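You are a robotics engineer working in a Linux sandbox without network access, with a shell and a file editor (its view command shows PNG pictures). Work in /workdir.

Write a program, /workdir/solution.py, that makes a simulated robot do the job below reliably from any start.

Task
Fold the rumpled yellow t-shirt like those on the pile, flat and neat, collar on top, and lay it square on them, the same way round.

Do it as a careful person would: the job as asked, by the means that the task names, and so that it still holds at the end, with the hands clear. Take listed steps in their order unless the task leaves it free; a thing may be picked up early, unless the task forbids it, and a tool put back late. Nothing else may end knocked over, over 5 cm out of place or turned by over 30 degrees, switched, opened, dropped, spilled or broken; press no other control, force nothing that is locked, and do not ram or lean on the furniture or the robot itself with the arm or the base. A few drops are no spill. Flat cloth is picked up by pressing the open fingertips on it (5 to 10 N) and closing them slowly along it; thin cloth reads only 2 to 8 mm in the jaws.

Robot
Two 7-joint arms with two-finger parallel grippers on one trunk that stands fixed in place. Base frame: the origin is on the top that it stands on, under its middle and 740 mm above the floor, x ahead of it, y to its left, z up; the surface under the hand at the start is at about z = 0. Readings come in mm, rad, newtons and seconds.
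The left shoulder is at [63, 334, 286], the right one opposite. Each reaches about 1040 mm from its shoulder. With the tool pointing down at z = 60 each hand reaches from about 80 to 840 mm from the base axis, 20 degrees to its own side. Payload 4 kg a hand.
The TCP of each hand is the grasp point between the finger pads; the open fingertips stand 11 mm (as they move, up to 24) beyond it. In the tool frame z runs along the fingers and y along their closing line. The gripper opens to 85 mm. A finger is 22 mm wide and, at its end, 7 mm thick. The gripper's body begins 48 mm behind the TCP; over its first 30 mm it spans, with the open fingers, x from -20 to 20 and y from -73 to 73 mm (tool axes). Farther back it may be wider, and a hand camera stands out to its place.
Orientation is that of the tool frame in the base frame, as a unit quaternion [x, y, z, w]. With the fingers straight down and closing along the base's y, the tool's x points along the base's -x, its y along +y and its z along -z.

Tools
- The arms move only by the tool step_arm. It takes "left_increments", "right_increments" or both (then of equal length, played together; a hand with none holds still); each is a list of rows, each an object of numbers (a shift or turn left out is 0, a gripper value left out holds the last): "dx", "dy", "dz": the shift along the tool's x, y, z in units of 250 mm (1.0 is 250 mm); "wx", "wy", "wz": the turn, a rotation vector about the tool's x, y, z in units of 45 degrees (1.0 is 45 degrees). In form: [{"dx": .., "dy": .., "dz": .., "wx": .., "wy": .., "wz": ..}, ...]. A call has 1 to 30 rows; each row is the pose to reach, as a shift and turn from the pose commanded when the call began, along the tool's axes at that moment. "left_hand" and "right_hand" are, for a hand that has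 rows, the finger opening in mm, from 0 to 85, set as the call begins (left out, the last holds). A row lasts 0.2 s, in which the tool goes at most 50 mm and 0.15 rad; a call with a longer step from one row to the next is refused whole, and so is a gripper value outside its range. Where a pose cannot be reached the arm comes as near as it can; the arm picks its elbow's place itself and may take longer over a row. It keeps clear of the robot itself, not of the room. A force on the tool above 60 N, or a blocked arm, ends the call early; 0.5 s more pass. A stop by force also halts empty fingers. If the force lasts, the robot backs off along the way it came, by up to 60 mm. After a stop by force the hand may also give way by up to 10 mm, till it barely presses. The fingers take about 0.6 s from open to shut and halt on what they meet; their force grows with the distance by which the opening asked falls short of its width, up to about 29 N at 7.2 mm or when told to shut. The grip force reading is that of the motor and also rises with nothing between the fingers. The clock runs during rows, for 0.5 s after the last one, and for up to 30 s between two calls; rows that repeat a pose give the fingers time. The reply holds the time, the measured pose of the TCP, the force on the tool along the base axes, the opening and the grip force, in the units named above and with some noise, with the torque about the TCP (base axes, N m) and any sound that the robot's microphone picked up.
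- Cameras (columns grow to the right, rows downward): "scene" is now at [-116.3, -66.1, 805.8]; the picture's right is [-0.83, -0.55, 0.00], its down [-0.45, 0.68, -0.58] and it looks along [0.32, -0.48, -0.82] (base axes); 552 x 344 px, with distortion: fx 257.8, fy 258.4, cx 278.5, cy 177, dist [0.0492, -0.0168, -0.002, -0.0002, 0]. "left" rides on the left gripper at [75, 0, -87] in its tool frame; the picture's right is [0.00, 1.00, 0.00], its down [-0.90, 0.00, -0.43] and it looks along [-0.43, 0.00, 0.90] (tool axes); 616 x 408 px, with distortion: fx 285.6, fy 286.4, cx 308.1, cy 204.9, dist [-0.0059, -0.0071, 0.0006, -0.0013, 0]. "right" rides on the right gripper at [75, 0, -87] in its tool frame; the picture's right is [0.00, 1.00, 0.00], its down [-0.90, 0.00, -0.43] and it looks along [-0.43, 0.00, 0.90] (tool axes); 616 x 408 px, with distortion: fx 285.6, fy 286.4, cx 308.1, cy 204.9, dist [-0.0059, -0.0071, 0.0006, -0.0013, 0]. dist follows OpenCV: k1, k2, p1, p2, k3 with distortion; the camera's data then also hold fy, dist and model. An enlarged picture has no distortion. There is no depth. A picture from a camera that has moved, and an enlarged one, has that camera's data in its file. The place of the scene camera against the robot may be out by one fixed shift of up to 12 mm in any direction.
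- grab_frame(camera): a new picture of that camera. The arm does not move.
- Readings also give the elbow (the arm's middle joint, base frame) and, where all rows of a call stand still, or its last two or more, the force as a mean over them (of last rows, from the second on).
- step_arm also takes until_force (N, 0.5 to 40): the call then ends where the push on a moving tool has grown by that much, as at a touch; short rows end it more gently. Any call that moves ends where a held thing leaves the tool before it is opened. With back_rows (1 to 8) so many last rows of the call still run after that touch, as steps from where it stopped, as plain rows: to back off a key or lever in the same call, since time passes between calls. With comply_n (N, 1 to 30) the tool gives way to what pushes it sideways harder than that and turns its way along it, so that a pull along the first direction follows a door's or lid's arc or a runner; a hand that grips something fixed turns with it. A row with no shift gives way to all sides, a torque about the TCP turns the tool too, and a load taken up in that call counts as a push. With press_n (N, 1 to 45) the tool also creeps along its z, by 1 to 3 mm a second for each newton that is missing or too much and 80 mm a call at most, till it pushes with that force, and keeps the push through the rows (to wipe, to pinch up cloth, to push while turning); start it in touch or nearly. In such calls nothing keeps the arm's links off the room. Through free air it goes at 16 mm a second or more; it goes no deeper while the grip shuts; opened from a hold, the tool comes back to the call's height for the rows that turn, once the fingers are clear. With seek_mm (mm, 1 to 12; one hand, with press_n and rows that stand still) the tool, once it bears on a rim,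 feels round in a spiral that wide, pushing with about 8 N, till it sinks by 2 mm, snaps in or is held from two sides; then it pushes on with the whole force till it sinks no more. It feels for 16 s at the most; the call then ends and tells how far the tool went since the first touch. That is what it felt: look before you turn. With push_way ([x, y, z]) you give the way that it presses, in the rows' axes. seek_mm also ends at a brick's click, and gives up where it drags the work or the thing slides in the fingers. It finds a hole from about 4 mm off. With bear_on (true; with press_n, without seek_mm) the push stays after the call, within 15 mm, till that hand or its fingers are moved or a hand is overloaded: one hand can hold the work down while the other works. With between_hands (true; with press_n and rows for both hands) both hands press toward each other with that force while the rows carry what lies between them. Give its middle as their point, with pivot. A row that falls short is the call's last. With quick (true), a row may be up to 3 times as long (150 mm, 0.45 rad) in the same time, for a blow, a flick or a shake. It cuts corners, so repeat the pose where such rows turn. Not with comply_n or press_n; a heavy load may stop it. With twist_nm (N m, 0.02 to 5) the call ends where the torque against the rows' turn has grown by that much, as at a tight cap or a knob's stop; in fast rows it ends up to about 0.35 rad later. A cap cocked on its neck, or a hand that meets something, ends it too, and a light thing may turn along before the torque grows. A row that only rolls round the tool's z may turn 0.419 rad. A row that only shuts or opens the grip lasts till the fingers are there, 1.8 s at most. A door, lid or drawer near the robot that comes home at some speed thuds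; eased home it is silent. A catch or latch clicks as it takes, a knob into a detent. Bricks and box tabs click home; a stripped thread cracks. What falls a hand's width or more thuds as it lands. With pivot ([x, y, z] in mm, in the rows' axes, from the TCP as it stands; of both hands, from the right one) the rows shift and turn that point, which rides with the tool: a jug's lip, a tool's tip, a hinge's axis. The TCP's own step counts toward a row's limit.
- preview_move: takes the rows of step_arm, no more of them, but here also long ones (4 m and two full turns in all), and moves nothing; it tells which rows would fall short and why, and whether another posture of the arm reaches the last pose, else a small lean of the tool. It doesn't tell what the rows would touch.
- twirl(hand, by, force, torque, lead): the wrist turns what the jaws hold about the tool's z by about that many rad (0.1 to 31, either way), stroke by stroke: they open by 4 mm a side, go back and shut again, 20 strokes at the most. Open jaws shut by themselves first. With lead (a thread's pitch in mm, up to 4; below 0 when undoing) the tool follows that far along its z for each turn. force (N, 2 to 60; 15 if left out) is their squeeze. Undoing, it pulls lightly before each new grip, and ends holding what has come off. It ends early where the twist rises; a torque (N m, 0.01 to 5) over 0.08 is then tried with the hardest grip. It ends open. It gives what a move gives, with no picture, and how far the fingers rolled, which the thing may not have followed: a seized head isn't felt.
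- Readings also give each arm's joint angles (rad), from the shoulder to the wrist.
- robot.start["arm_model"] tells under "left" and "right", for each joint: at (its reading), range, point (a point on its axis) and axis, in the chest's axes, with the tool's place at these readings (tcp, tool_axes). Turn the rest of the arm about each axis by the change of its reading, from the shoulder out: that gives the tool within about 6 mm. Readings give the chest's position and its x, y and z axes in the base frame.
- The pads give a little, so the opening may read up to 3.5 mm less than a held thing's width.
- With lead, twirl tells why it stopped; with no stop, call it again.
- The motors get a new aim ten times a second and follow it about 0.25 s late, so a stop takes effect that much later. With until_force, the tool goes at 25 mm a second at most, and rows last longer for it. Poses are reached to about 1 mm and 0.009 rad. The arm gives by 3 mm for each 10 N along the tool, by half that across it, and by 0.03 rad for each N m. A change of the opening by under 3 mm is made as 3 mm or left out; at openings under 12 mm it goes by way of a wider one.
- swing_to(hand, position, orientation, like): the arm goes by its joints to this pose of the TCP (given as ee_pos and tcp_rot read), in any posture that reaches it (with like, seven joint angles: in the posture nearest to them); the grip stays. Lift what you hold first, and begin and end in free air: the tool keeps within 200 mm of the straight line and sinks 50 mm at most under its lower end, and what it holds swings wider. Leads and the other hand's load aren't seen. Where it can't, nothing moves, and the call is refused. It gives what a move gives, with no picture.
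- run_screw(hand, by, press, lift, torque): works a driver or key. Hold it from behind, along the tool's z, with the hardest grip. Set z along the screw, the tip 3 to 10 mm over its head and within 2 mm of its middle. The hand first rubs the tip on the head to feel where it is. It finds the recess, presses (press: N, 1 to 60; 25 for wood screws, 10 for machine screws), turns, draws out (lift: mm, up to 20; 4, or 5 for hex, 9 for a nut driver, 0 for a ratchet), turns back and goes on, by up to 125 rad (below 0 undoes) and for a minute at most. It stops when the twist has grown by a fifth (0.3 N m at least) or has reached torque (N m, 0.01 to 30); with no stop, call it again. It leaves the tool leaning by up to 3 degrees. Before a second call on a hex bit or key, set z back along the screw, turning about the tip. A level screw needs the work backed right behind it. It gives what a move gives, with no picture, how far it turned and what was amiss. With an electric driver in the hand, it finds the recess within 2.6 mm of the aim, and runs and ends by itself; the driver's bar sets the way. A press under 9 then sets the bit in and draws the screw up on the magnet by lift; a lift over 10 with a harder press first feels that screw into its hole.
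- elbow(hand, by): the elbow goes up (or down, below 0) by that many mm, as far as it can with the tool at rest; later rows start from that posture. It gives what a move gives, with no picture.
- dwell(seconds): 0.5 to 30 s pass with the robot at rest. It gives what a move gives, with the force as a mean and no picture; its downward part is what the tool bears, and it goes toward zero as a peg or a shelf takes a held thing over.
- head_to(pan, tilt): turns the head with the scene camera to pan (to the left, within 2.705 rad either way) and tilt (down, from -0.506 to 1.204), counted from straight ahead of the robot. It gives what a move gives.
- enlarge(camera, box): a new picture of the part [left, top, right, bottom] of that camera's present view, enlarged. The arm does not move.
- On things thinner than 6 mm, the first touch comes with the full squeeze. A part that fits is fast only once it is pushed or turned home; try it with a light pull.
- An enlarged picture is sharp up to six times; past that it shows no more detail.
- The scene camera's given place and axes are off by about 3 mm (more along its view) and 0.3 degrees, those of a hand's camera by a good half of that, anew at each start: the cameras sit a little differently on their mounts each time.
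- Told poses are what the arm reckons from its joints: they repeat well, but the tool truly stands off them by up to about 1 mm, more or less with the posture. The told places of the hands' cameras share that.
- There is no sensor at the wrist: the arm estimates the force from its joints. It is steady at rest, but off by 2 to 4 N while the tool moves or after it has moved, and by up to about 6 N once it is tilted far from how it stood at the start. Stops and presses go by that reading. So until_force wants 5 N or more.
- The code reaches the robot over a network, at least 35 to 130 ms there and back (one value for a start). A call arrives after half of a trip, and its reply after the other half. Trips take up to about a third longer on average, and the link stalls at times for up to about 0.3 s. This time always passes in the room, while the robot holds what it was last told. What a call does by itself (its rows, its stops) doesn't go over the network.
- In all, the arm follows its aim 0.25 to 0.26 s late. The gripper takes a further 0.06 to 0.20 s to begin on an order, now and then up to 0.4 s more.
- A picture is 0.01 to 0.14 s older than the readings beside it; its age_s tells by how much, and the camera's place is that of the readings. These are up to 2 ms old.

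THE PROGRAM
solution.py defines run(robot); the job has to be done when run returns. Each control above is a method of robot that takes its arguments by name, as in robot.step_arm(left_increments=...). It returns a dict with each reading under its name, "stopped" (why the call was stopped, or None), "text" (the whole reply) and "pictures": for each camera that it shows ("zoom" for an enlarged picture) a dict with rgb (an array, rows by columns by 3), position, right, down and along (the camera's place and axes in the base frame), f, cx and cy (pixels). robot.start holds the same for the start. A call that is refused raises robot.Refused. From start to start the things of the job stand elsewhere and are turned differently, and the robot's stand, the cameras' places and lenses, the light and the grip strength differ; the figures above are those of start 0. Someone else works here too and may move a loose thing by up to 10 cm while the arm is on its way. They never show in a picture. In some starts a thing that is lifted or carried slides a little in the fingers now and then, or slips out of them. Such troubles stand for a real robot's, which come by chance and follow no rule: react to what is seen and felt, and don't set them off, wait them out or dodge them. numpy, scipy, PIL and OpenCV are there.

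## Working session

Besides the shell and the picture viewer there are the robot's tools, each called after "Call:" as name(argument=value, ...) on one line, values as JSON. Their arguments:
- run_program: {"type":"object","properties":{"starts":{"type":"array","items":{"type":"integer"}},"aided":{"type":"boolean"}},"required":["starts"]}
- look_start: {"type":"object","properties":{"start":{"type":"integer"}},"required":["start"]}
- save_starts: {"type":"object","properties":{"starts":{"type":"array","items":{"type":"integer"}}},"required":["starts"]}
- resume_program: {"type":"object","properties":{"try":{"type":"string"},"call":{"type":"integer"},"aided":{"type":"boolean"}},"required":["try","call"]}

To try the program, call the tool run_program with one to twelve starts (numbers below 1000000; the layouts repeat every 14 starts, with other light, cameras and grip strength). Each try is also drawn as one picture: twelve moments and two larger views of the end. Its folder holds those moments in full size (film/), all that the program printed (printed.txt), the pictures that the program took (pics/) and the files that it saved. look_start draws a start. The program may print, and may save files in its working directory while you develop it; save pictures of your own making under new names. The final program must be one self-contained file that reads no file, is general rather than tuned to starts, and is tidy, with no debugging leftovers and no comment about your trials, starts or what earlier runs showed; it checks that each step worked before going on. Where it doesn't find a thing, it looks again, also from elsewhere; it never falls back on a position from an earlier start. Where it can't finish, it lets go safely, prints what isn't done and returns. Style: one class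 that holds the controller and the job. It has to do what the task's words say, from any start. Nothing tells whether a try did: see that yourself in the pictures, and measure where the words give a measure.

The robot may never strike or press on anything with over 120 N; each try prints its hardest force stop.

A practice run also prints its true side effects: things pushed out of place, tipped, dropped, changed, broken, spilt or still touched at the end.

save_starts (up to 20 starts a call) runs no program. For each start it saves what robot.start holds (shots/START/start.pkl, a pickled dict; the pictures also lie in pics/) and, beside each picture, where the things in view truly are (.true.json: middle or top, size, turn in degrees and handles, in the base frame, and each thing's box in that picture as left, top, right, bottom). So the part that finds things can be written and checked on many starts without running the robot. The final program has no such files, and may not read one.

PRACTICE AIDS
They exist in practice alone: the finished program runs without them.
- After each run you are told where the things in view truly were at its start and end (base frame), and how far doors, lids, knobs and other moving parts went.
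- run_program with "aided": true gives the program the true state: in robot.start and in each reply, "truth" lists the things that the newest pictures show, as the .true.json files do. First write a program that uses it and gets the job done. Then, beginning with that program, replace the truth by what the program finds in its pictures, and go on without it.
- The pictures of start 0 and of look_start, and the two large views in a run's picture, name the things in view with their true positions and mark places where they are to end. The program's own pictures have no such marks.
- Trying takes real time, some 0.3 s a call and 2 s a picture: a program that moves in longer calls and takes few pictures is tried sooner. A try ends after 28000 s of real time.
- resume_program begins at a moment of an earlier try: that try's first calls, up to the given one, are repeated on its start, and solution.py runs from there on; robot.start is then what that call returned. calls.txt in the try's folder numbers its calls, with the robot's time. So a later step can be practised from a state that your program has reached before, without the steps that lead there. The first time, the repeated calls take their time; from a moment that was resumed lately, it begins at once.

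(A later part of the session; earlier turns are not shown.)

View /workdir/v/s.png

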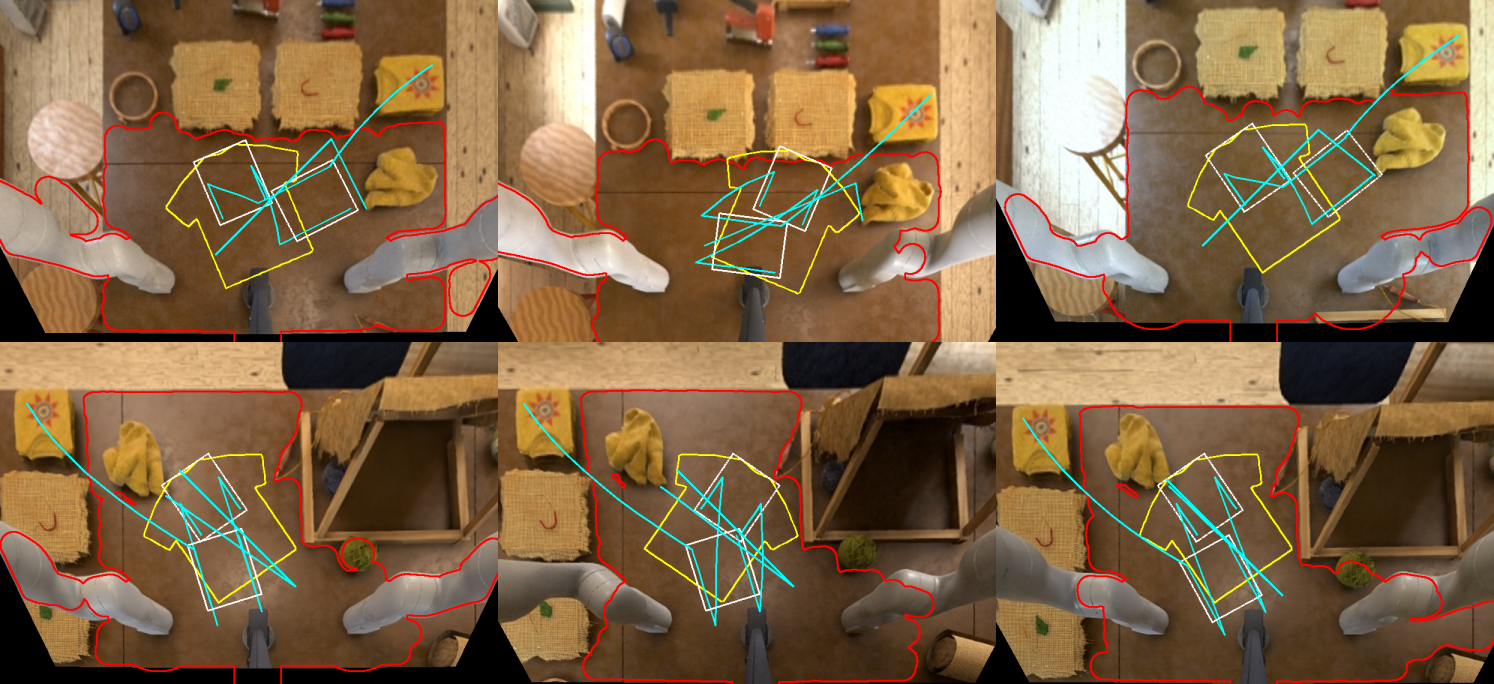

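```bash
cd /workdir; ls; ls dev; wc -l dev/core.py; sed -n 1,330p dev/core.py
```

```text
dev
pics
runs
shots
solution.py
start0
v
base.py
core.py
last.sh
mk.sh
off.py
t1.py
viz.py
996 dev/core.py
"""Folds a rumpled t-shirt and lays it on the pile of folded ones.

Lengths are in mm and angles in rad, in the base frame. A pose of a hand is
(x, y, z, yaw, lean x, lean y): the fingers point down and lean toward the lean
vector. A track is a list of (x, y, z, line), where line is the direction of the
jaws' closing line. On the shirt, v runs from the hem to the collar and u to the
left of that.
"""
import itertools
from types import SimpleNamespace

import cv2
import numpy as np
from scipy.optimize import minimize
from scipy.spatial.transform import Rotation

HANDS = ("left", "right")
SIDE = {"left": 1, "right": -1}
UPPER_ARM, FOREARM, TOOL = 420.8, 314.3, 309.5
DOWN = Rotation.from_quat([0, 1, 0, 0])
# Spheres that enclose the wrist, gripper and camera: tool x, tool z, radius.
TOOL_SPHERES = np.array([[0, -310, 46], [0, -245, 42], [0, -180, 46], [48, -190, 42],
                         [0, -115, 45], [72, -95, 28], [0, -60, 48], [0, -10, 24]], float)
RADII = np.array([48, 48, 48, 48, 48, 42, 42, *TOOL_SPHERES[:, 2]])
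LEANS = np.array([(a, b) for a in np.arange(-6, 7) * 0.15 for b in np.arange(-6, 7) * 0.15
                  if np.hypot(a, b) < 0.91])
TOUCH_Z = 28          # height of the TCP with the fingertips just over the table
PERCH_Z = 540         # height at which the arms pass over whatever stands on the table
TALL = 440            # height assumed for whatever stands on the table
FEASIBLE = 150        # highest cost of a plan that is carried out

CELL, ORIGIN, GRID = 2.0, np.array([-250.0, -1000.0]), (700, 1000)

HALF_BODY, LENGTH = 158, 430
HALF_SHIRT = [(HALF_BODY, 0), (HALF_BODY, 250), (195, 237), (240, 325), (150, 385), (55, 430), (0, 420)]
FLAT_AREA = 143000


def unit(angle):
    return np.stack([np.cos(angle), np.sin(angle)], -1)


def bearing(vector):
    return np.arctan2(vector[..., 1], vector[..., 0])


def wrap(angle, period=2 * np.pi):
    return (angle + period / 2) % period - period / 2


def norm(vector):
    return np.linalg.norm(vector, axis=-1)


def excess(value):
    """Cost of overstepping a limit by so many mm."""
    return (np.maximum(value, 0) / 10) ** 2


def rotation(pose):
    return Rotation.from_rotvec([pose[5], -pose[4], 0]) * Rotation.from_rotvec([0, 0, pose[3]]) * DOWN


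def to_table(frame, points):
    """Points (u, v) of a frame (x, y, direction of v) in the base frame."""
    points = np.asarray(points, float)
    return frame[:2] + points[..., :1] * unit(frame[2] + np.pi / 2) + points[..., 1:] * unit(frame[2])


def to_frame(frame, points):
    return (np.asarray(points) - frame[:2]) @ np.array([unit(frame[2] + np.pi / 2), unit(frame[2])]).T


def sample(grid, points):
    """Values of a map of the table at these points."""
    cells = ((np.asarray(points)[..., :2] - ORIGIN) / CELL).astype(np.float32)
    flat = cells.reshape(1, -1, 2) if cells.size < 60000 else cells
    return cv2.remap(grid, flat, None, cv2.INTER_LINEAR, borderMode=cv2.BORDER_REPLICATE).reshape(cells.shape[:-1])


def disc(radius):
    size = 2 * int(round(radius / CELL)) + 1
    return cv2.getStructuringElement(cv2.MORPH_ELLIPSE, (size, size))


def depth_map(mask):
    """Distance to the edge of a mask: positive inside, negative outside."""
    mask = mask.astype(np.uint8)
    return CELL * (cv2.distanceTransform(mask, cv2.DIST_L2, 5) - cv2.distanceTransform(1 - mask, cv2.DIST_L2, 5))


class Trouble(Exception):
    """A step did not go as planned."""


class ShirtFolder:
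    def __init__(self, robot):
        self.robot = robot
        self.reply = robot.dwell(seconds=0.5)
        model, chest = robot.start["arm_model"], np.array(self.reply["chest position"])
        self.shoulder = {h: chest + [*model[h]["point"][0][:2], model[h]["point"][1][2]] for h in HANDS}
        self.cells = ORIGIN + CELL * np.stack(np.meshgrid(*map(np.arange, GRID)), -1)
        self.room = np.full(GRID[::-1], 1000, np.float32)
        self.floor_cost = None
        self.pile = None
        self.shirt_at = None
        self.random = np.random.default_rng(0)
        self.pose = {}
        self.read_poses(HANDS)

    # ------------------------------------------------------------------ planning

    def azimuth(self, hand, point):
        return bearing(np.asarray(point)[..., :2] - self.shoulder[hand][:2])

    def posture(self, hand, point, yaw, leans, tall=TALL):
        """Enclosing spheres, cost and joint angles of the elbow-up arm, for each of the leans."""
        tilt = Rotation.from_rotvec(np.c_[leans[:, 1], -leans[:, 0], np.zeros(len(leans))]).as_matrix()
        tool_z, tool_x = -tilt[:, :, 2], tilt @ [*-unit(yaw), 0]
        shoulder, wrist = self.shoulder[hand], point - TOOL * tool_z
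        reach, radius, azimuth = norm(wrist - shoulder), norm((wrist - shoulder)[:, :2]), self.azimuth(hand, wrist)
        rise = np.arctan2(wrist[:, 2] - shoulder[2], radius) + np.arccos(np.clip(
            (reach ** 2 + UPPER_ARM ** 2 - FOREARM ** 2) / (2 * UPPER_ARM * reach), -1, 1))
        upper = np.c_[unit(azimuth) * np.cos(rise)[:, None], np.sin(rise)]
        elbow = shoulder + UPPER_ARM * upper
        fore = (wrist - elbow) / norm(wrist - elbow)[:, None]
        hinge, level_hinge = np.cross(fore, tool_z), np.c_[unit(azimuth + np.pi / 2), np.zeros(len(leans))]
        bend = np.arccos(np.clip((fore * tool_z).sum(1), -1, 1))
        twist = np.arctan2((np.cross(level_hinge, hinge) * fore).sum(1), (level_hinge * hinge).sum(1))
        roll = np.arctan2((tool_x * hinge).sum(1), (tool_x * np.cross(tool_z, hinge)).sum(1))
        plain_roll = yaw - azimuth - np.pi
        roll = plain_roll + wrap(roll - plain_roll)

        spheres = np.stack([shoulder + upper * UPPER_ARM * k for k in (0, 0.25, 0.5, 0.75, 1)]
                           + [elbow + (wrist - elbow) * k for k in (0.33, 0.67)]
                           + [point + x * tool_x + z * tool_z for x, z, _ in TOOL_SPHERES], 1)
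        height = spheres[..., 2]
        gap = np.hypot(np.maximum(sample(self.room, spheres), 0), np.maximum(height - tall, 0)) - RADII
        cost = 0.15 * excess(25 - gap[:, 2:]).sum(1) + excess(RADII + 8 - height)[:, :-1].sum(1)
        for (x, y), top, width in [((0, 0), 450, 32), (self.shoulder["left"][:2], 300, 50),
                                   (self.shoulder["right"][:2], 300, 50)]:
            gap = np.hypot(norm(spheres[:, 5:, :2] - [x, y]), np.maximum(height[:, 5:] - top, 0)) - RADII[5:] - width
            cost += 2 * excess(20 - gap).sum(1)
        cost += 3 * (excess(262 - reach) + excess(reach - 715) + excess(90 - radius) + excess(300 * (bend - 1.88))
                     + excess(300 * (abs(roll) - 2.7)))
        cost += excess(200 * (0.25 - bend)) + excess(50 * (abs(twist) - 1.2)) + 3 * norm(leans) ** 2
        sign = -SIDE[hand]
        joints = np.c_[sign * azimuth, np.pi / 2 - rise, np.zeros(len(leans)),
                       np.arccos(np.clip((upper * fore).sum(1), -1, 1)), -sign * twist, bend, sign * roll]
        return spheres.astype(np.float32), cost, joints

    def choices(self, hand, track, level, holding, tall):
        """For each usable way round of the jaws: the best leans at every point of the track."""
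        if holding:
            turns = [track[0, 3] + np.pi / 2 + np.pi * round((self.pose[hand][3] - track[0, 3] - np.pi / 2) / np.pi)]
        else:
            ideal = self.azimuth(hand, track[len(track) // 2]) + np.pi - (track[len(track) // 2, 3] - track[0, 3])
            first = ideal + wrap(track[0, 3] + np.pi / 2 - ideal, np.pi)
            turns = [first, first - np.copysign(np.pi, first - ideal)]
        found = []
        for turn in turns:
            steps = []
            for i, (*point, line) in enumerate(track):
                yaw = turn + line - track[0, 3]
                if holding and i == 0:
                    leans = self.pose[hand][None, 4:]
                elif i in level:
                    leans = np.arange(-10, 11)[:, None] * 0.07 * unit(line + np.pi / 2) - level[i] * unit(line)
                else:
                    leans = LEANS
                spheres, cost, _ = self.posture(hand, np.array(point), yaw, leans, tall)
                best = np.argsort(cost)[:36]
                steps.append(SimpleNamespace(poses=np.c_[np.tile([*point, yaw], (len(best), 1)), leans[best]],
                                             spheres=spheres[best], cost=cost[best]))
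            found.append((sum(step.cost[0] for step in steps), steps))
        least = min(total for total, _ in found)
        return [steps for total, steps in found if total < least + 30]

    @staticmethod
    def crowding(first, second):
        """Cost of the two arms' nearness, for every pair of their postures."""
        a, b = first.reshape(-1, 3), second.reshape(-1, 3)
        squared = (a * a).sum(1)[:, None] + (b * b).sum(1) - 2 * a @ b.T
        apart = np.sqrt(np.maximum(squared, 0)).reshape(*first.shape[:2], *second.shape[:2])
        gap = (apart - RADII.astype(np.float32)[:, None, None] - RADII.astype(np.float32)).min(axis=(1, 3))
        return 0.15 * excess(55 - gap) + 4 * excess(20 - gap)

    def plan(self, tracks, level=None, holding=False, tall=TALL):
        """Picks yaws and leans along the tracks, so that the arms reach and keep clear.

        level maps the indices of pinches to the tilt of the closing line there. The plan
        holds its cost and, for each leg between two points of the tracks, the hands' poses.
        """
        hands = list(tracks)
        keys = np.array([tracks[h] for h in hands], float)
        parts = np.ceil(np.maximum(norm(np.diff(keys[..., :3], axis=1)) / 110,
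                                   abs(np.diff(keys[..., 3], axis=1)) / 0.6).max(0) + 1e-6).astype(int)
        marks = np.r_[0, np.cumsum(parts)]
        level = {marks[i]: tilt for i, tilt in (level or {}).items()}
        options = [self.choices(h, np.c_[tuple(np.interp(np.arange(marks[-1] + 1), marks, c) for c in key.T)],
                                level, holding, tall) for h, key in zip(hands, keys)]
        best = None
        for arms in itertools.product(*options):
            total, history = 0, []
            for i, steps in enumerate(zip(*arms)):
                if i:
                    sources = []
                    for axis, (arm, step) in enumerate(zip(arms, steps)):
                        change = 12 * norm(step.poses[:, None, 4:] - arm[i - 1].poses[:, 4:]) ** 2
                        moved = np.moveaxis(total, axis, -1)[..., None, :] + change
                        sources.append(np.moveaxis(moved.argmin(-1), -1, axis))
                        total = np.moveaxis(moved.min(-1), -1, axis)
                    history.append(sources)
                total = total + (steps[0].cost if len(steps) == 1 else steps[0].cost[:, None] + steps[1].cost
                                 + self.crowding(steps[0].spheres, steps[1].spheres))
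            if best is None or total.min() < best[0].min():
                best = total, history, arms
        total, history, arms = best
        picks = [list(np.unravel_index(total.argmin(), total.shape))]
        for sources in reversed(history):
            pick = list(picks[0])
            for axis in reversed(range(len(hands))):
                pick[axis] = sources[axis][tuple(pick)]
            picks.insert(0, pick)
        poses = {h: np.array([step.poses[pick[k]] for step, pick in zip(arms[k], picks)]) for k, h in enumerate(hands)}
        return SimpleNamespace(cost=float(total.min()), poses=poses, marks=marks)

    def way_up(self, hand, start):
        """Track from a point near the table to the arm's perch, high up beside its shoulder."""
        x, y, z, line = start
        radius = norm(np.array([x, y]) - self.shoulder[hand][:2])
        outward = unit(self.azimuth(hand, start))
        high = self.shoulder[hand][:2] + max(radius, 230) * outward
        return [(x, y, z + 80, line), (*high, max(z + 80, np.clip(1250 - 1.3 * radius, 150, 490)), line),
                (*(self.shoulder[hand][:2] + 190 * outward), PERCH_Z, line)]

    def plan_visit(self, tracks, tilt=0.0, leave=True, tall=TALL):
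        """Plans tracks that begin with a pinch, with the way there from the perches and back."""
        whole = {h: [*self.way_up(h, track[0])[::-1], *track, *(self.way_up(h, track[-1]) if leave else [])]
                 for h, track in tracks.items()}
        return self.plan(whole, {2: tilt, 3: tilt}, tall=tall)

    # -------------------------------------------------------------------- moving

    def read_poses(self, hands):
        for h in hands:
            turn, place = Rotation.from_quat(self.reply[h + "_tcp_rot"]), np.array(self.reply[h + "_ee_pos"])
            along = turn.apply([0, 0, 1])
            lean = along[:2] / np.sinc(np.arccos(np.clip(-along[2], -1, 1)) / np.pi)
            yaw = (Rotation.from_rotvec([lean[1], -lean[0], 0]).inv() * turn * DOWN.inv()).as_rotvec()[2]
            near = self.pose[h][3] if h in self.pose else (
                self.azimuth(h, place) + np.pi - SIDE[h] * self.reply[h + "_joint angles"][6])
            self.pose[h] = np.array([*place, near + wrap(yaw - near), *lean])

    def here(self, hand):
        return np.array([*self.pose[hand][:3], self.pose[hand][3] - np.pi / 2])

    def step(self, rows, opening=None, **options):
        """One call of step_arm through these poses; tells whether the hands got to the last."""
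        for h, poses in rows.items():
            back = rotation(self.pose[h]).inv()
            options[h + "_increments"] = [
                dict(zip(("dx", "dy", "dz", "wx", "wy", "wz"),
                         map(float, (*back.apply(pose[:3] - self.pose[h][:3]) / 250,
                                     *(back * rotation(pose)).as_rotvec() / (np.pi / 4))))) for pose in poses]
            if opening is not None:
                options[h + "_hand"] = float(opening)
        self.reply = self.robot.step_arm(**options)
        arrived = not self.reply["stopped"] and all(
            norm(self.reply[h + "_ee_pos"] - poses[-1][:3]) < 8
            and (Rotation.from_quat(self.reply[h + "_tcp_rot"]).inv() * rotation(poses[-1])).magnitude() < 0.06
            for h, poses in rows.items())
        self.pose.update({h: np.array(poses[-1]) for h, poses in rows.items()})
        if not arrived or "press_n" in options:
            self.read_poses(rows)
        return arrived

    def follow(self, poses, stride=46, opening=None):
        """Moves the hands together through these poses, stride mm a row."""
        hands = list(poses)
        ahead = np.array([poses[h] for h in hands], float)
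        options = {"quick": True} if stride > 50 else {}
        setbacks = 0
        while True:
            path = np.concatenate([np.array([self.pose[h] for h in hands])[:, None], ahead], 1)
            legs = np.diff(path, axis=1)
            turn = abs(legs[..., 3]) + norm(legs[..., 4:])
            clock = np.r_[0, np.cumsum(np.maximum(norm(legs[..., :3]) / stride,
                                                  turn / (0.38 if options else 0.14)).max(0) + 1e-6)]
            times = np.linspace(0, clock[-1], int(clock[-1]) + 2)[1:31]
            rows = {h: np.c_[tuple(np.interp(times, clock, c) for c in path[k].T)] for k, h in enumerate(hands)}
            if self.step(rows, opening, **options):
                reached = times[-1]
            else:
                setbacks += 1
                if setbacks > 2 or max(norm(np.array(self.reply[h + "_ft_force"])) for h in hands) > 25:
                    raise Trouble("an arm was held up")
                reached = times[np.argmin(sum(norm(rows[h][:, :3] - self.pose[h][:3]) for h in hands))] - 0.5
            ahead = ahead[:, clock[1:] > reached + 1e-9]
            if not ahead.shape[1]:
                return

    def carry_out(self, plan, first, last, stride=46, opening=None):
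        """Follows a plan from one point of its tracks to another."""
        span = slice(plan.marks[first] + 1, plan.marks[last] + 1)
        self.follow({h: poses[span] for h, poses in plan.poses.items()}, stride, opening)

    def stay(self, hands, rows=1, opening=None, **options):
        self.step({h: [self.pose[h]] * rows for h in hands}, opening, **options)

    def swing(self, hand, pose):
        joints = self.posture(hand, pose[:3], pose[3], pose[None, 4:])[2][0]
        try:
            self.reply = self.robot.swing_to(hand=hand, position=pose[:3].tolist(),
                                             orientation=rotation(pose).as_quat().tolist(), like=joints.tolist())
        except self.robot.Refused as refusal:
            raise Trouble(f"the {hand} arm cannot swing there") from refusal
        self.pose[hand] = pose.copy()
        if norm(self.reply[hand + "_ee_pos"] - pose[:3]) > 10:
            del self.pose[hand]
            self.read_poses([hand])
            raise Trouble(f"the {hand} arm was held up")

    def perch(self, hand, azimuth):
        place = self.shoulder[hand][:2] + 190 * unit(azimuth)
        self.swing(hand, np.array([*place, PERCH_Z, azimuth + np.pi, 0, 0]))

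    def withdraw(self):
        """Takes both hands up to their perches from wherever they are."""
        tracks = {}
```

```bash
cd /workdir; sed -n 330,720p dev/core.py
```

```text
        tracks = {}
        for h in HANDS:
            track = self.way_up(h, self.here(h))
            tracks[h] = [self.here(h), *([track[-1]] * 3 if self.pose[h][2] > 480 else track)]
        self.carry_out(self.plan(tracks, holding=True), 0, -1)

    def holds(self, hand):
        return self.reply[hand + "_width"] > 0.6

    def pinch(self, plan, opening):
        """Goes down to the first pinch of a visit and gathers the cloth there."""
        hands = list(plan.poses)
        for h in hands:
            self.swing(h, plan.poses[h][0])
        self.carry_out(plan, 0, 2, 110, opening)
        self.carry_out(plan, 2, 3, 35)
        self.stay(hands, 3, press_n=7)
        for _ in range(5):
            before = {h: self.reply[h + "_width"] for h in hands}
            self.stay(hands, 2, opening=0, press_n=7)
            if all(self.reply[h + "_gripper_force"] > 14 or self.reply[h + "_width"] < 9
                   or before[h] - self.reply[h + "_width"] < 0.5 for h in hands):
                break
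        if min(self.reply[h + "_gripper_force"] for h in hands) < 14:
            self.step({h: [self.pose[h] + [0, 0, 5, 0, 0, 0]] * 3 for h in hands})
        return all(self.holds(h) for h in hands)

    def release(self, plan, opening=26):
        """Lets go at the end of a plan's tracks and returns to the perches."""
        self.released = np.array([self.pose[h][:2] for h in plan.poses])
        self.stay(plan.poses, 2, opening)
        self.carry_out(plan, -4, -3, 35)
        self.carry_out(plan, -3, -1, 110)

    def let_go(self):
        """Puts down whatever is held, opens both hands and withdraws them."""
        hands = [h for h in HANDS if 0.6 < self.reply[h + "_width"] < 15]
        if hands:
            low = {h: [self.here(h), [*self.pose[h][:2], min(self.pose[h][2], 120), self.here(h)[3]]] for h in hands}
            plan = self.plan(low, holding=True)
            if plan.cost < FEASIBLE:
                try:
                    self.carry_out(plan, 0, 1)
                except Trouble:
                    pass
        self.stay(HANDS, 2, 40)
        self.withdraw()

    # -------------------------------------------------------------------- seeing

    def picture(self, camera):
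        return self.robot.grab_frame(camera=camera)["pictures"][camera]

    def overhead(self, picture, height):
        """The picture as a map of the level plane at this height, and the cells that it covers."""
        rays = (np.dstack([self.cells, np.full(GRID[::-1], height)]) - picture["position"]) @ np.array(
            [picture["right"], picture["down"], picture["along"]]).T
        x, y = (rays[..., k] / np.maximum(rays[..., 2], 1) for k in (0, 1))
        k1, k2, p1, p2, k3 = picture.get("dist", [0] * 5)
        r2 = np.minimum(x * x + y * y, 2.5)
        gain = 1 + r2 * (k1 + r2 * (k2 + r2 * k3))
        column = picture["f"] * (x * gain + 2 * p1 * x * y + p2 * (r2 + 2 * x * x)) + picture["cx"]
        row = picture.get("fy", picture["f"]) * (y * gain + p1 * (r2 + 2 * y * y) + 2 * p2 * x * y) + picture["cy"]
        rgb = np.asarray(picture["rgb"], np.float32)
        seen = (rays[..., 2] > 1) & (column > 0) & (column < rgb.shape[1] - 1) & (row > 0) & (row < rgb.shape[0] - 1)
        view = cv2.remap(rgb, column.astype(np.float32), row.astype(np.float32), cv2.INTER_LINEAR)
        return view * seen[..., None], seen

    def yellow_things(self, picture, height, without=None):
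        """The large patches of yellow cloth in a picture, largest first."""
        view, seen = self.overhead(picture, height)
        red, green, blue = cv2.split(np.log(cv2.GaussianBlur(view, (0, 0), 0.7) + 12))
        yellowness = (green - blue - 0.5 * (red - green) + 0.25 * (green - 5)) * (red > green + 0.04)
        level = cv2.erode(cv2.GaussianBlur(yellowness, (0, 0), 3), disc(20)).max()
        if level < 0.58:
            return []
        yellow = (yellowness > max(0.5, level - 0.25)) & (cv2.erode(seen.astype(np.uint8), disc(4)) > 0)
        if without is not None:
            yellow &= ~without
        yellow = cv2.morphologyEx(yellow.astype(np.uint8), cv2.MORPH_OPEN, disc(3))
        if not yellow.any():
            return []
        hue = 2 * green - red - blue
        ink = hue < np.median(hue[yellow > 0]) - 0.45
        rim = cv2.dilate(yellow, disc(8))
        inside, outside = (cv2.GaussianBlur(view * part[..., None], (0, 0), 6)
                           / (cv2.GaussianBlur(part, (0, 0), 6)[..., None] + 1e-6)
                           for part in (np.float32(yellow), np.float32(1 - rim)))
        contrast = inside - outside
        rim &= (((view - (inside + outside) / 2) * contrast).sum(-1) > 0) & (norm(contrast) > 60) & (yellowness > level - 0.6)
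        cloth = cv2.morphologyEx(cv2.morphologyEx(yellow | rim, cv2.MORPH_OPEN, disc(3)), cv2.MORPH_CLOSE, disc(10))
        things = []
        for contour in cv2.findContours(cloth, cv2.RETR_EXTERNAL, cv2.CHAIN_APPROX_NONE)[0]:
            if cv2.contourArea(contour) * CELL ** 2 > 12000:
                mask = cv2.drawContours(np.zeros_like(cloth), [contour], 0, 1, -1)
                outline = ORIGIN + CELL * contour[:, 0]
                printed = self.cells[(cv2.erode(mask, disc(10)) > 0) & ink]
                box = cv2.minAreaRect(outline.astype(np.float32))
                things.append(SimpleNamespace(
                    mask=mask, outline=outline, area=mask.sum() * CELL ** 2, box=box, view=view,
                    middle=np.array(cv2.minEnclosingCircle(outline.astype(np.float32))[0]),
                    squareness=mask.sum() * CELL ** 2 / np.prod(box[1]), ink=len(printed) * CELL ** 2,
                    emblem=printed.mean(0) if len(printed) > 40 else None))
        return sorted(things, key=lambda thing: -thing.area)

    def look_at(self, point, height=PERCH_Z):
        """A picture from the nearer hand's camera, nearly straight down on a point."""
        hand = min(HANDS, key=lambda h: norm(point - self.shoulder[h][:2]))
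        azimuth, distance = self.azimuth(hand, point), norm(point - self.shoulder[hand][:2])
        radius = max(distance - 0.33 * height, 240)
        pose = np.array([*(self.shoulder[hand][:2] + radius * unit(azimuth)), height, azimuth + np.pi, 0, 0])
        leans = np.linspace(0.45 - np.clip((240 - distance + 0.33 * height) / 650, 0, 0.3), 0.8, 8)[:, None] * unit(azimuth)
        costs = self.posture(hand, pose[:3], pose[3], leans)[1]
        pose[4:] = leans[np.argmin(costs)]
        other = HANDS[hand == "left"]
        if SIDE[other] * self.pose[other][1] < 200:
            self.perch(other, 0.0)
        self.perch(hand, azimuth)
        self.follow({hand: [pose]}, 110, 85)
        self.stay([hand])
        picture = self.picture(hand)
        self.follow({hand: [np.array([*(self.shoulder[hand][:2] + 190 * unit(azimuth)), PERCH_Z, pose[3], 0, 0])]}, 110)
        return picture

    def sweep(self):
        """Pictures of the table from the head, with both arms turned out of the way."""
        for h in HANDS:
            self.perch(h, SIDE[h] * 1.2)
        for pan, tilt in ((0, 1.05), (0.7, 1.0), (-0.7, 1.0), (0, 0.7), (1.4, 1.0), (-1.4, 1.0)):
            self.reply = self.robot.head_to(pan=pan, tilt=tilt)
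            yield self.picture("scene")

    def map_table(self, picture, shirt):
        """Maps the bare table: the smooth stretch of the picture on which the shirt lies."""
        view, seen = self.overhead(picture, 0)
        coarse, fine = (np.log(cv2.medianBlur(view.astype(np.uint8), size) + np.float32(45)) for size in (11, 5))
        coarse = cv2.GaussianBlur(coarse, (0, 0), 1.5)
        slope = np.hypot(cv2.Sobel(coarse, -1, 1, 0), cv2.Sobel(coarse, -1, 0, 1)).max(-1) / (8 * CELL)
        bare = ((slope < 0.012) & ((fine - coarse).max(-1) < 0.14) & seen).astype(np.uint8)
        for thing in self.yellow_things(picture, 0, self.pile_cells(60)):
            bare |= cv2.dilate(thing.mask, disc(34))
        bases = np.min([norm(self.cells - self.shoulder[h][:2]) for h in HANDS], 0)
        bare[(bases < 170) | ((abs(self.cells[..., 1]) < 80) & (self.cells[..., 0] < 150))] = 1
        count, labels, stats, _ = cv2.connectedComponentsWithStats(1 - bare)
        bare[np.isin(labels, np.flatnonzero(stats[:, cv2.CC_STAT_AREA] * CELL ** 2 < 250))] = 1
        labels = cv2.connectedComponents(cv2.morphologyEx(bare, cv2.MORPH_OPEN, disc(45)))[1]
        bare = labels == np.bincount(labels[(shirt.mask > 0) & (labels > 0)], minlength=2).argmax()
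        self.room = depth_map(bare & ~self.pile_cells(10))
        farther = np.max([norm(self.cells - self.shoulder[h][:2]) for h in HANDS], 0)
        self.floor_cost = (excess(25 - self.room) + 0.4 * excess(190 - bases) + excess(75 - norm(self.cells))
                           + 0.1 * excess(farther - 760) + excess(40 - self.cells[..., 0])).astype(np.float32)

    def pile_cells(self, margin):
        local = to_frame(self.pile.frame, self.cells)
        return (abs(local) < self.pile.size / 2 + margin).all(-1)

    @staticmethod
    def packet_frame(thing, toward):
        """Middle, collar direction and size of a folded shirt whose collar points about that way."""
        middle, size, angle = thing.box
        quarter = int(round(wrap(toward - np.radians(angle)) / (np.pi / 2)))
        return (np.array([*middle, wrap(np.radians(angle) + quarter * np.pi / 2)]),
                np.array(size if quarter % 2 else size[::-1]) + CELL / 2)


    def survey(self):
        pictures, piles, heaps = [], [], []
        for picture in self.sweep():
            pictures.append(picture)
            for thing in self.yellow_things(picture, 30):
                if norm(thing.middle) < 1150:
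                    (piles if thing.squareness > 0.84 and thing.ink > 600 else heaps).append((picture, thing))
            if piles:
                seen_from, pile = max(piles, key=lambda found: found[1].area)
                heaps = [found for found in heaps if norm(found[1].middle - pile.middle) > 120]
                if heaps:
                    break
        else:
            raise Trouble("the shirt or the pile was not found")
        self.locate_pile(pile.middle, (seen_from, pile))
        shirt = max(heaps, key=lambda found: found[1].area)[1]
        self.shirt_at = shirt.middle
        self.map_table(pictures[0], shirt)

    def locate_pile(self, near, side_view=None):
        """Measures the pile from above; a second view of its print gives its height."""
        picture = self.look_at(near, 400)
        top = self.pile.top if self.pile else 30
        for _ in range(2 if side_view else 1):
            things = [t for t in self.yellow_things(picture, top)
                      if t.emblem is not None and t.squareness > 0.8 and norm(t.middle - near) < 200]
            if not things:
                raise Trouble("the pile is not where it was seen")
            pile = things[0]
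            if side_view:
                eyes = np.array([picture["position"], side_view[0]["position"]])
                slants = (eyes[:, :2] - [pile.emblem, side_view[1].emblem]) / (eyes[:, 2:] - top)
                rise = np.dot(side_view[1].emblem - pile.emblem, slants[0] - slants[1]) / norm(slants[0] - slants[1]) ** 2
                top, side_view = float(np.clip(top + rise, 15, 150)), None
        frame, size = self.packet_frame(pile, bearing(np.array(pile.box[0]) - pile.emblem))
        self.pile = SimpleNamespace(frame=frame, size=size, top=top)

    def find_shirt(self, height=5, view_from=PERCH_Z):
        """Looks where the shirt should be, and else for it with the head."""
        for attempt in range(4):
            things = self.yellow_things(self.look_at(self.shirt_at, view_from), height, self.pile_cells(22))
            if things:
                offset, self.shirt_at = norm(things[0].middle - self.shirt_at), things[0].middle
                if offset < 70 or attempt > 1:
                    things[0].depth = depth_map(things[0].mask)
                    return things[0]
            else:
                for picture in self.sweep():
                    things = self.yellow_things(picture, 25, self.pile_cells(45))
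                    if things:
                        self.shirt_at = things[0].middle
                        break
        raise Trouble("the shirt was not found")

    @staticmethod
    def tips(shirt):
        """The corners that stand out of the shirt's outline: place, direction and fill, sharpest first."""
        weights = disc(36).astype(np.float32)
        fill = sample(cv2.filter2D(shirt.mask.astype(np.float32), -1, weights / weights.sum()), shirt.outline)
        hull = cv2.convexHull(shirt.outline.astype(np.float32))
        found = []
        for i in np.argsort(fill):
            point = shirt.outline[i]
            if (fill[i] < 0.43 and all(norm(point - tip.point) > 50 for tip in found)
                    and cv2.pointPolygonTest(hull, tuple(map(float, point)), True) < 15):
                ring = unit(np.arange(36) * np.pi / 18)
                inward = (ring * sample(shirt.mask, point + 28 * ring)[:, None]).sum(0)
                found.append(SimpleNamespace(point=point, line=bearing(-inward), fill=fill[i]))
        return found

    @staticmethod
    def pattern(left=1000, right=1000):
        """Outline of the flat shirt, cut off where its sides are folded in."""
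        half = np.array(HALF_SHIRT, float)
        corners = np.r_[half, half[-2::-1] * [-1, 1], half[:1]]
        run = np.r_[0, np.cumsum(norm(np.diff(corners, axis=0)))]
        points = np.c_[tuple(np.interp(np.arange(0, run[-1], 12), run, c) for c in corners.T)]
        points[:, 0] = np.clip(points[:, 0], -right, left)
        return points

    def fit(self, shirt, pattern, guess=None):
        """The frame in which the pattern best matches the shirt, and how far its points lie off."""
        def misfit(place):
            return np.log1p((sample(shirt.depth, to_table(place / [1, 1, 200], pattern)) / 8) ** 2).mean()

        centre, along = self.cells[shirt.mask > 0].mean(0), 218
        starts = [np.array([*(centre - along * unit(a)), 200 * a]) for a in np.arange(36) * np.pi / 18]
        starts = sorted(starts, key=misfit)[:5] if guess is None else [guess * [1, 1, 200]]
        best = min((minimize(misfit, start, method="Nelder-Mead",
                             options={"initial_simplex": start + 15 * np.r_[np.zeros((1, 3)), np.eye(3)],
                                      "xatol": 0.3, "fatol": 1e-3}) for start in starts), key=lambda r: r.fun)
        frame = best.x / [1, 1, 200]
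        frame[2] = wrap(frame[2])
        return frame, sample(shirt.depth, to_table(frame, pattern))

    # ------------------------------------------------------------------ spreading

    @staticmethod
    def pair_tracks(starts, stations):
        """Tracks of two hands that go from their starts through stations (x, y, z, angle, span).

        x, y is the middle between the hands and angle the direction from the right to the left one.
        """
        gap = np.subtract(starts["left"], starts["right"])[:2]
        first = np.pi / 2 + wrap(bearing(gap) - np.pi / 2)
        last = np.array([*np.add(starts["left"], starts["right"])[:3] / 2, first, norm(gap)])
        tracks = {h: [starts[h]] for h in HANDS}
        for station in np.array(stations, float):
            for share in np.linspace(0, 1, int(abs(station[3] - last[3]) / 0.5) + 2)[1:]:
                x, y, z, angle, span = last + share * (station - last)
                for h in HANDS:
                    tracks[h].append((*([x, y] + SIDE[h] * span / 2 * unit(angle)), z, starts[h][3] + angle - first))
            last = station
        return tracks

    @staticmethod
    def slope(end, heading, length):
        """Points down which a hanging shirt is lowered, so that it comes to lie behind the end."""
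        return [(*(end - back * unit(heading)), z) for back, z in
                ((length + 55, length + 60), (length + 10, length - 10), (length - 50, length - 40), (20, 50), (0, 34))]

    def lay_places(self, width, length, headings, count):
        """The best few ends and headings for laying a cloth of this size on the bare table."""
        ends = self.cells[::15, ::15][self.floor_cost[::15, ::15] < 5]
        patch = np.array(list(itertools.product(np.linspace(-width / 2, width / 2, 7), np.linspace(-length, 0, 7))))
        places = []
        for heading in headings:
            points = ends[:, None] + to_table(np.array([0, 0, heading]), patch)
            costs = np.minimum(sample(self.floor_cost, points), 200).mean(1)
            costs += 0.5 * (norm(points.mean(1) - self.work_middle) / 100) ** 2
            for _ in range(3):
                best = np.argmin(costs)
                places.append((costs[best], ends[best], heading))
                costs = costs + 1e3 * (norm(ends - ends[best]) < 50)
        return sorted(places, key=lambda place: place[0])[:count]

    def plan_lay(self, tracks):
        return self.plan({h: [*track, *self.way_up(h, track[-1])] for h, track in tracks.items()}, holding=True)

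    def draw_out(self, shirt):
        """Lifts the shirt by one tip and lays it down stretched out behind the hand."""
        tips = self.tips(shirt) or [SimpleNamespace(point=shirt.outline[0], fill=0.5,
                                                    line=bearing(shirt.outline[0] - shirt.middle))]
        grasps = []
        for tip, h in itertools.product(tips, HANDS):
            start = (*(tip.point - 19 * unit(tip.line)), TOUCH_Z, tip.line)
            cost = self.plan_visit({h: [start]}, leave=False).cost
            grasps.append((cost + 60 * tip.fill + 6 * self.random.random(), h, start))
        _, hand, start = min(grasps, key=lambda grasp: grasp[0])
        best = None
        for floor, end, heading in self.lay_places(120, 500, np.arange(16) * np.pi / 8, 14):
            turn = wrap(self.azimuth(hand, end) - self.azimuth(hand, start))
            track = [start, (*start[:2], 200, start[3]), *((*p, start[3] + turn) for p in self.slope(end, heading, 490))]
            plan = self.plan_visit({hand: track})
            if best is None or plan.cost + 4 * floor < best[0]:
                best = plan.cost + 4 * floor, plan, end - 230 * unit(heading)
        _, plan, middle = best
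        if plan.cost > 4 * FEASIBLE:
            raise Trouble("the shirt is out of reach")
        if not self.pinch(plan, 40):
            raise Trouble("the pinch caught nothing")
        self.carry_out(plan, 3, -4)
        self.shirt_at = middle
        self.release(plan, 40)

    def plan_lift(self, left, right):
        """Plans to pinch two tips and to hang the shirt from them over the middle of the table."""
        starts = {h: (*(tip.point - 19 * unit(tip.line)), TOUCH_Z, tip.line) for h, tip in zip(HANDS, (left, right))}
        gap = np.subtract(starts["left"], starts["right"])[:2]
        angle = np.pi / 2 + wrap(bearing(gap) - np.pi / 2)
        if abs(angle - np.pi / 2) > 2.0:
            return SimpleNamespace(cost=np.inf)
        middle = np.add(starts["left"], starts["right"])[:2] / 2
        return self.plan_visit(self.pair_tracks(starts, [(*middle, 120, angle, norm(gap) - 4),
                                                         (*self.work_middle, 490, np.pi / 2, norm(gap) - 4)]), leave=False)

    def tauten(self):
        """Moves the hands apart until the cloth between them is taut; returns their distance."""
        gap = (self.pose["left"] - self.pose["right"])[:2]
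        way = {h: SIDE[h] * np.r_[gap / norm(gap), 0, 0, 0, 0] for h in HANDS}
        room = max((540 - norm(gap)) / 2, 5)
        self.step({h: [self.pose[h] + way[h] * d for d in np.linspace(0, room, int(room / 5) + 2)[1:]][:30] for h in HANDS},
                  until_force=5.5)
        self.step({h: [self.pose[h] - 3 * way[h]] for h in HANDS})
        return norm((self.pose["left"] - self.pose["right"])[:2])

    def lay_down(self, span, length, angles, regrasp=False):
        """Lays the shirt that hangs from both hands on the best free place."""
        starts, best = {h: self.here(h) for h in HANDS}, None
        headings = [angle + side * np.pi / 2 for angle in angles for side in (1, -1)]
        for floor, end, heading in self.lay_places(span + 60, length, headings, 16):
            angle = angles[headings.index(heading) // 2]
            tracks = self.pair_tracks(starts, [(*p, angle, span) for p in self.slope(end, heading, length)])
            plan = self.plan_lay(tracks)
            cost = plan.cost + 4 * floor
            if regrasp:
                cost += self.plan_visit({"left": tracks["right"][-1:], "right": tracks["left"][-1:]}, leave=False).cost
            if best is None or cost < best[0]:
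                best = cost, plan, end - 0.45 * length * unit(heading)
        self.finish_lay(*best[1:])

    def finish_lay(self, plan, middle):
        if plan.cost > 2 * FEASIBLE:
            raise Trouble("there is no room to lay the shirt down")
        self.carry_out(plan, 0, -4)
        self.shirt_at = middle
        self.release(plan, 36)

    def hem_tracks(self, starts, frame, span):
        end = to_table(frame, (0, 14))
        return self.pair_tracks(starts, [(*p, frame[2] + np.pi / 2, span) for p in self.slope(end, frame[2] + np.pi, 430)])

    def find_hem(self, shirt, tips):
        """The two tips that look most like the hem's corners, left one first, and how well they do."""
        inner = np.array(list(itertools.product(np.linspace(-0.44, 0.44, 9), np.linspace(20, 200, 7))))
        outer = np.r_[[(u, -30) for u in np.linspace(-0.5, 0.5, 9)],
                      [(u, v) for u in (-0.62, 0.62) for v in np.linspace(10, 170, 6)]]
        best = 0, None
        for left, right in itertools.permutations(tips, 2):
            span = norm(left.point - right.point)
            if 250 < span < 345:
                frame = np.array([*(left.point + right.point) / 2, bearing(left.point - right.point) - np.pi / 2])
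                covered, spilled = (sample(shirt.mask, to_table(frame, part * [span, 1])).mean() for part in (inner, outer))
                score = covered - spilled - abs(span - 2 * HALF_BODY + 6) / 400
                if score > best[0]:
                    best = score, (left, right)
```

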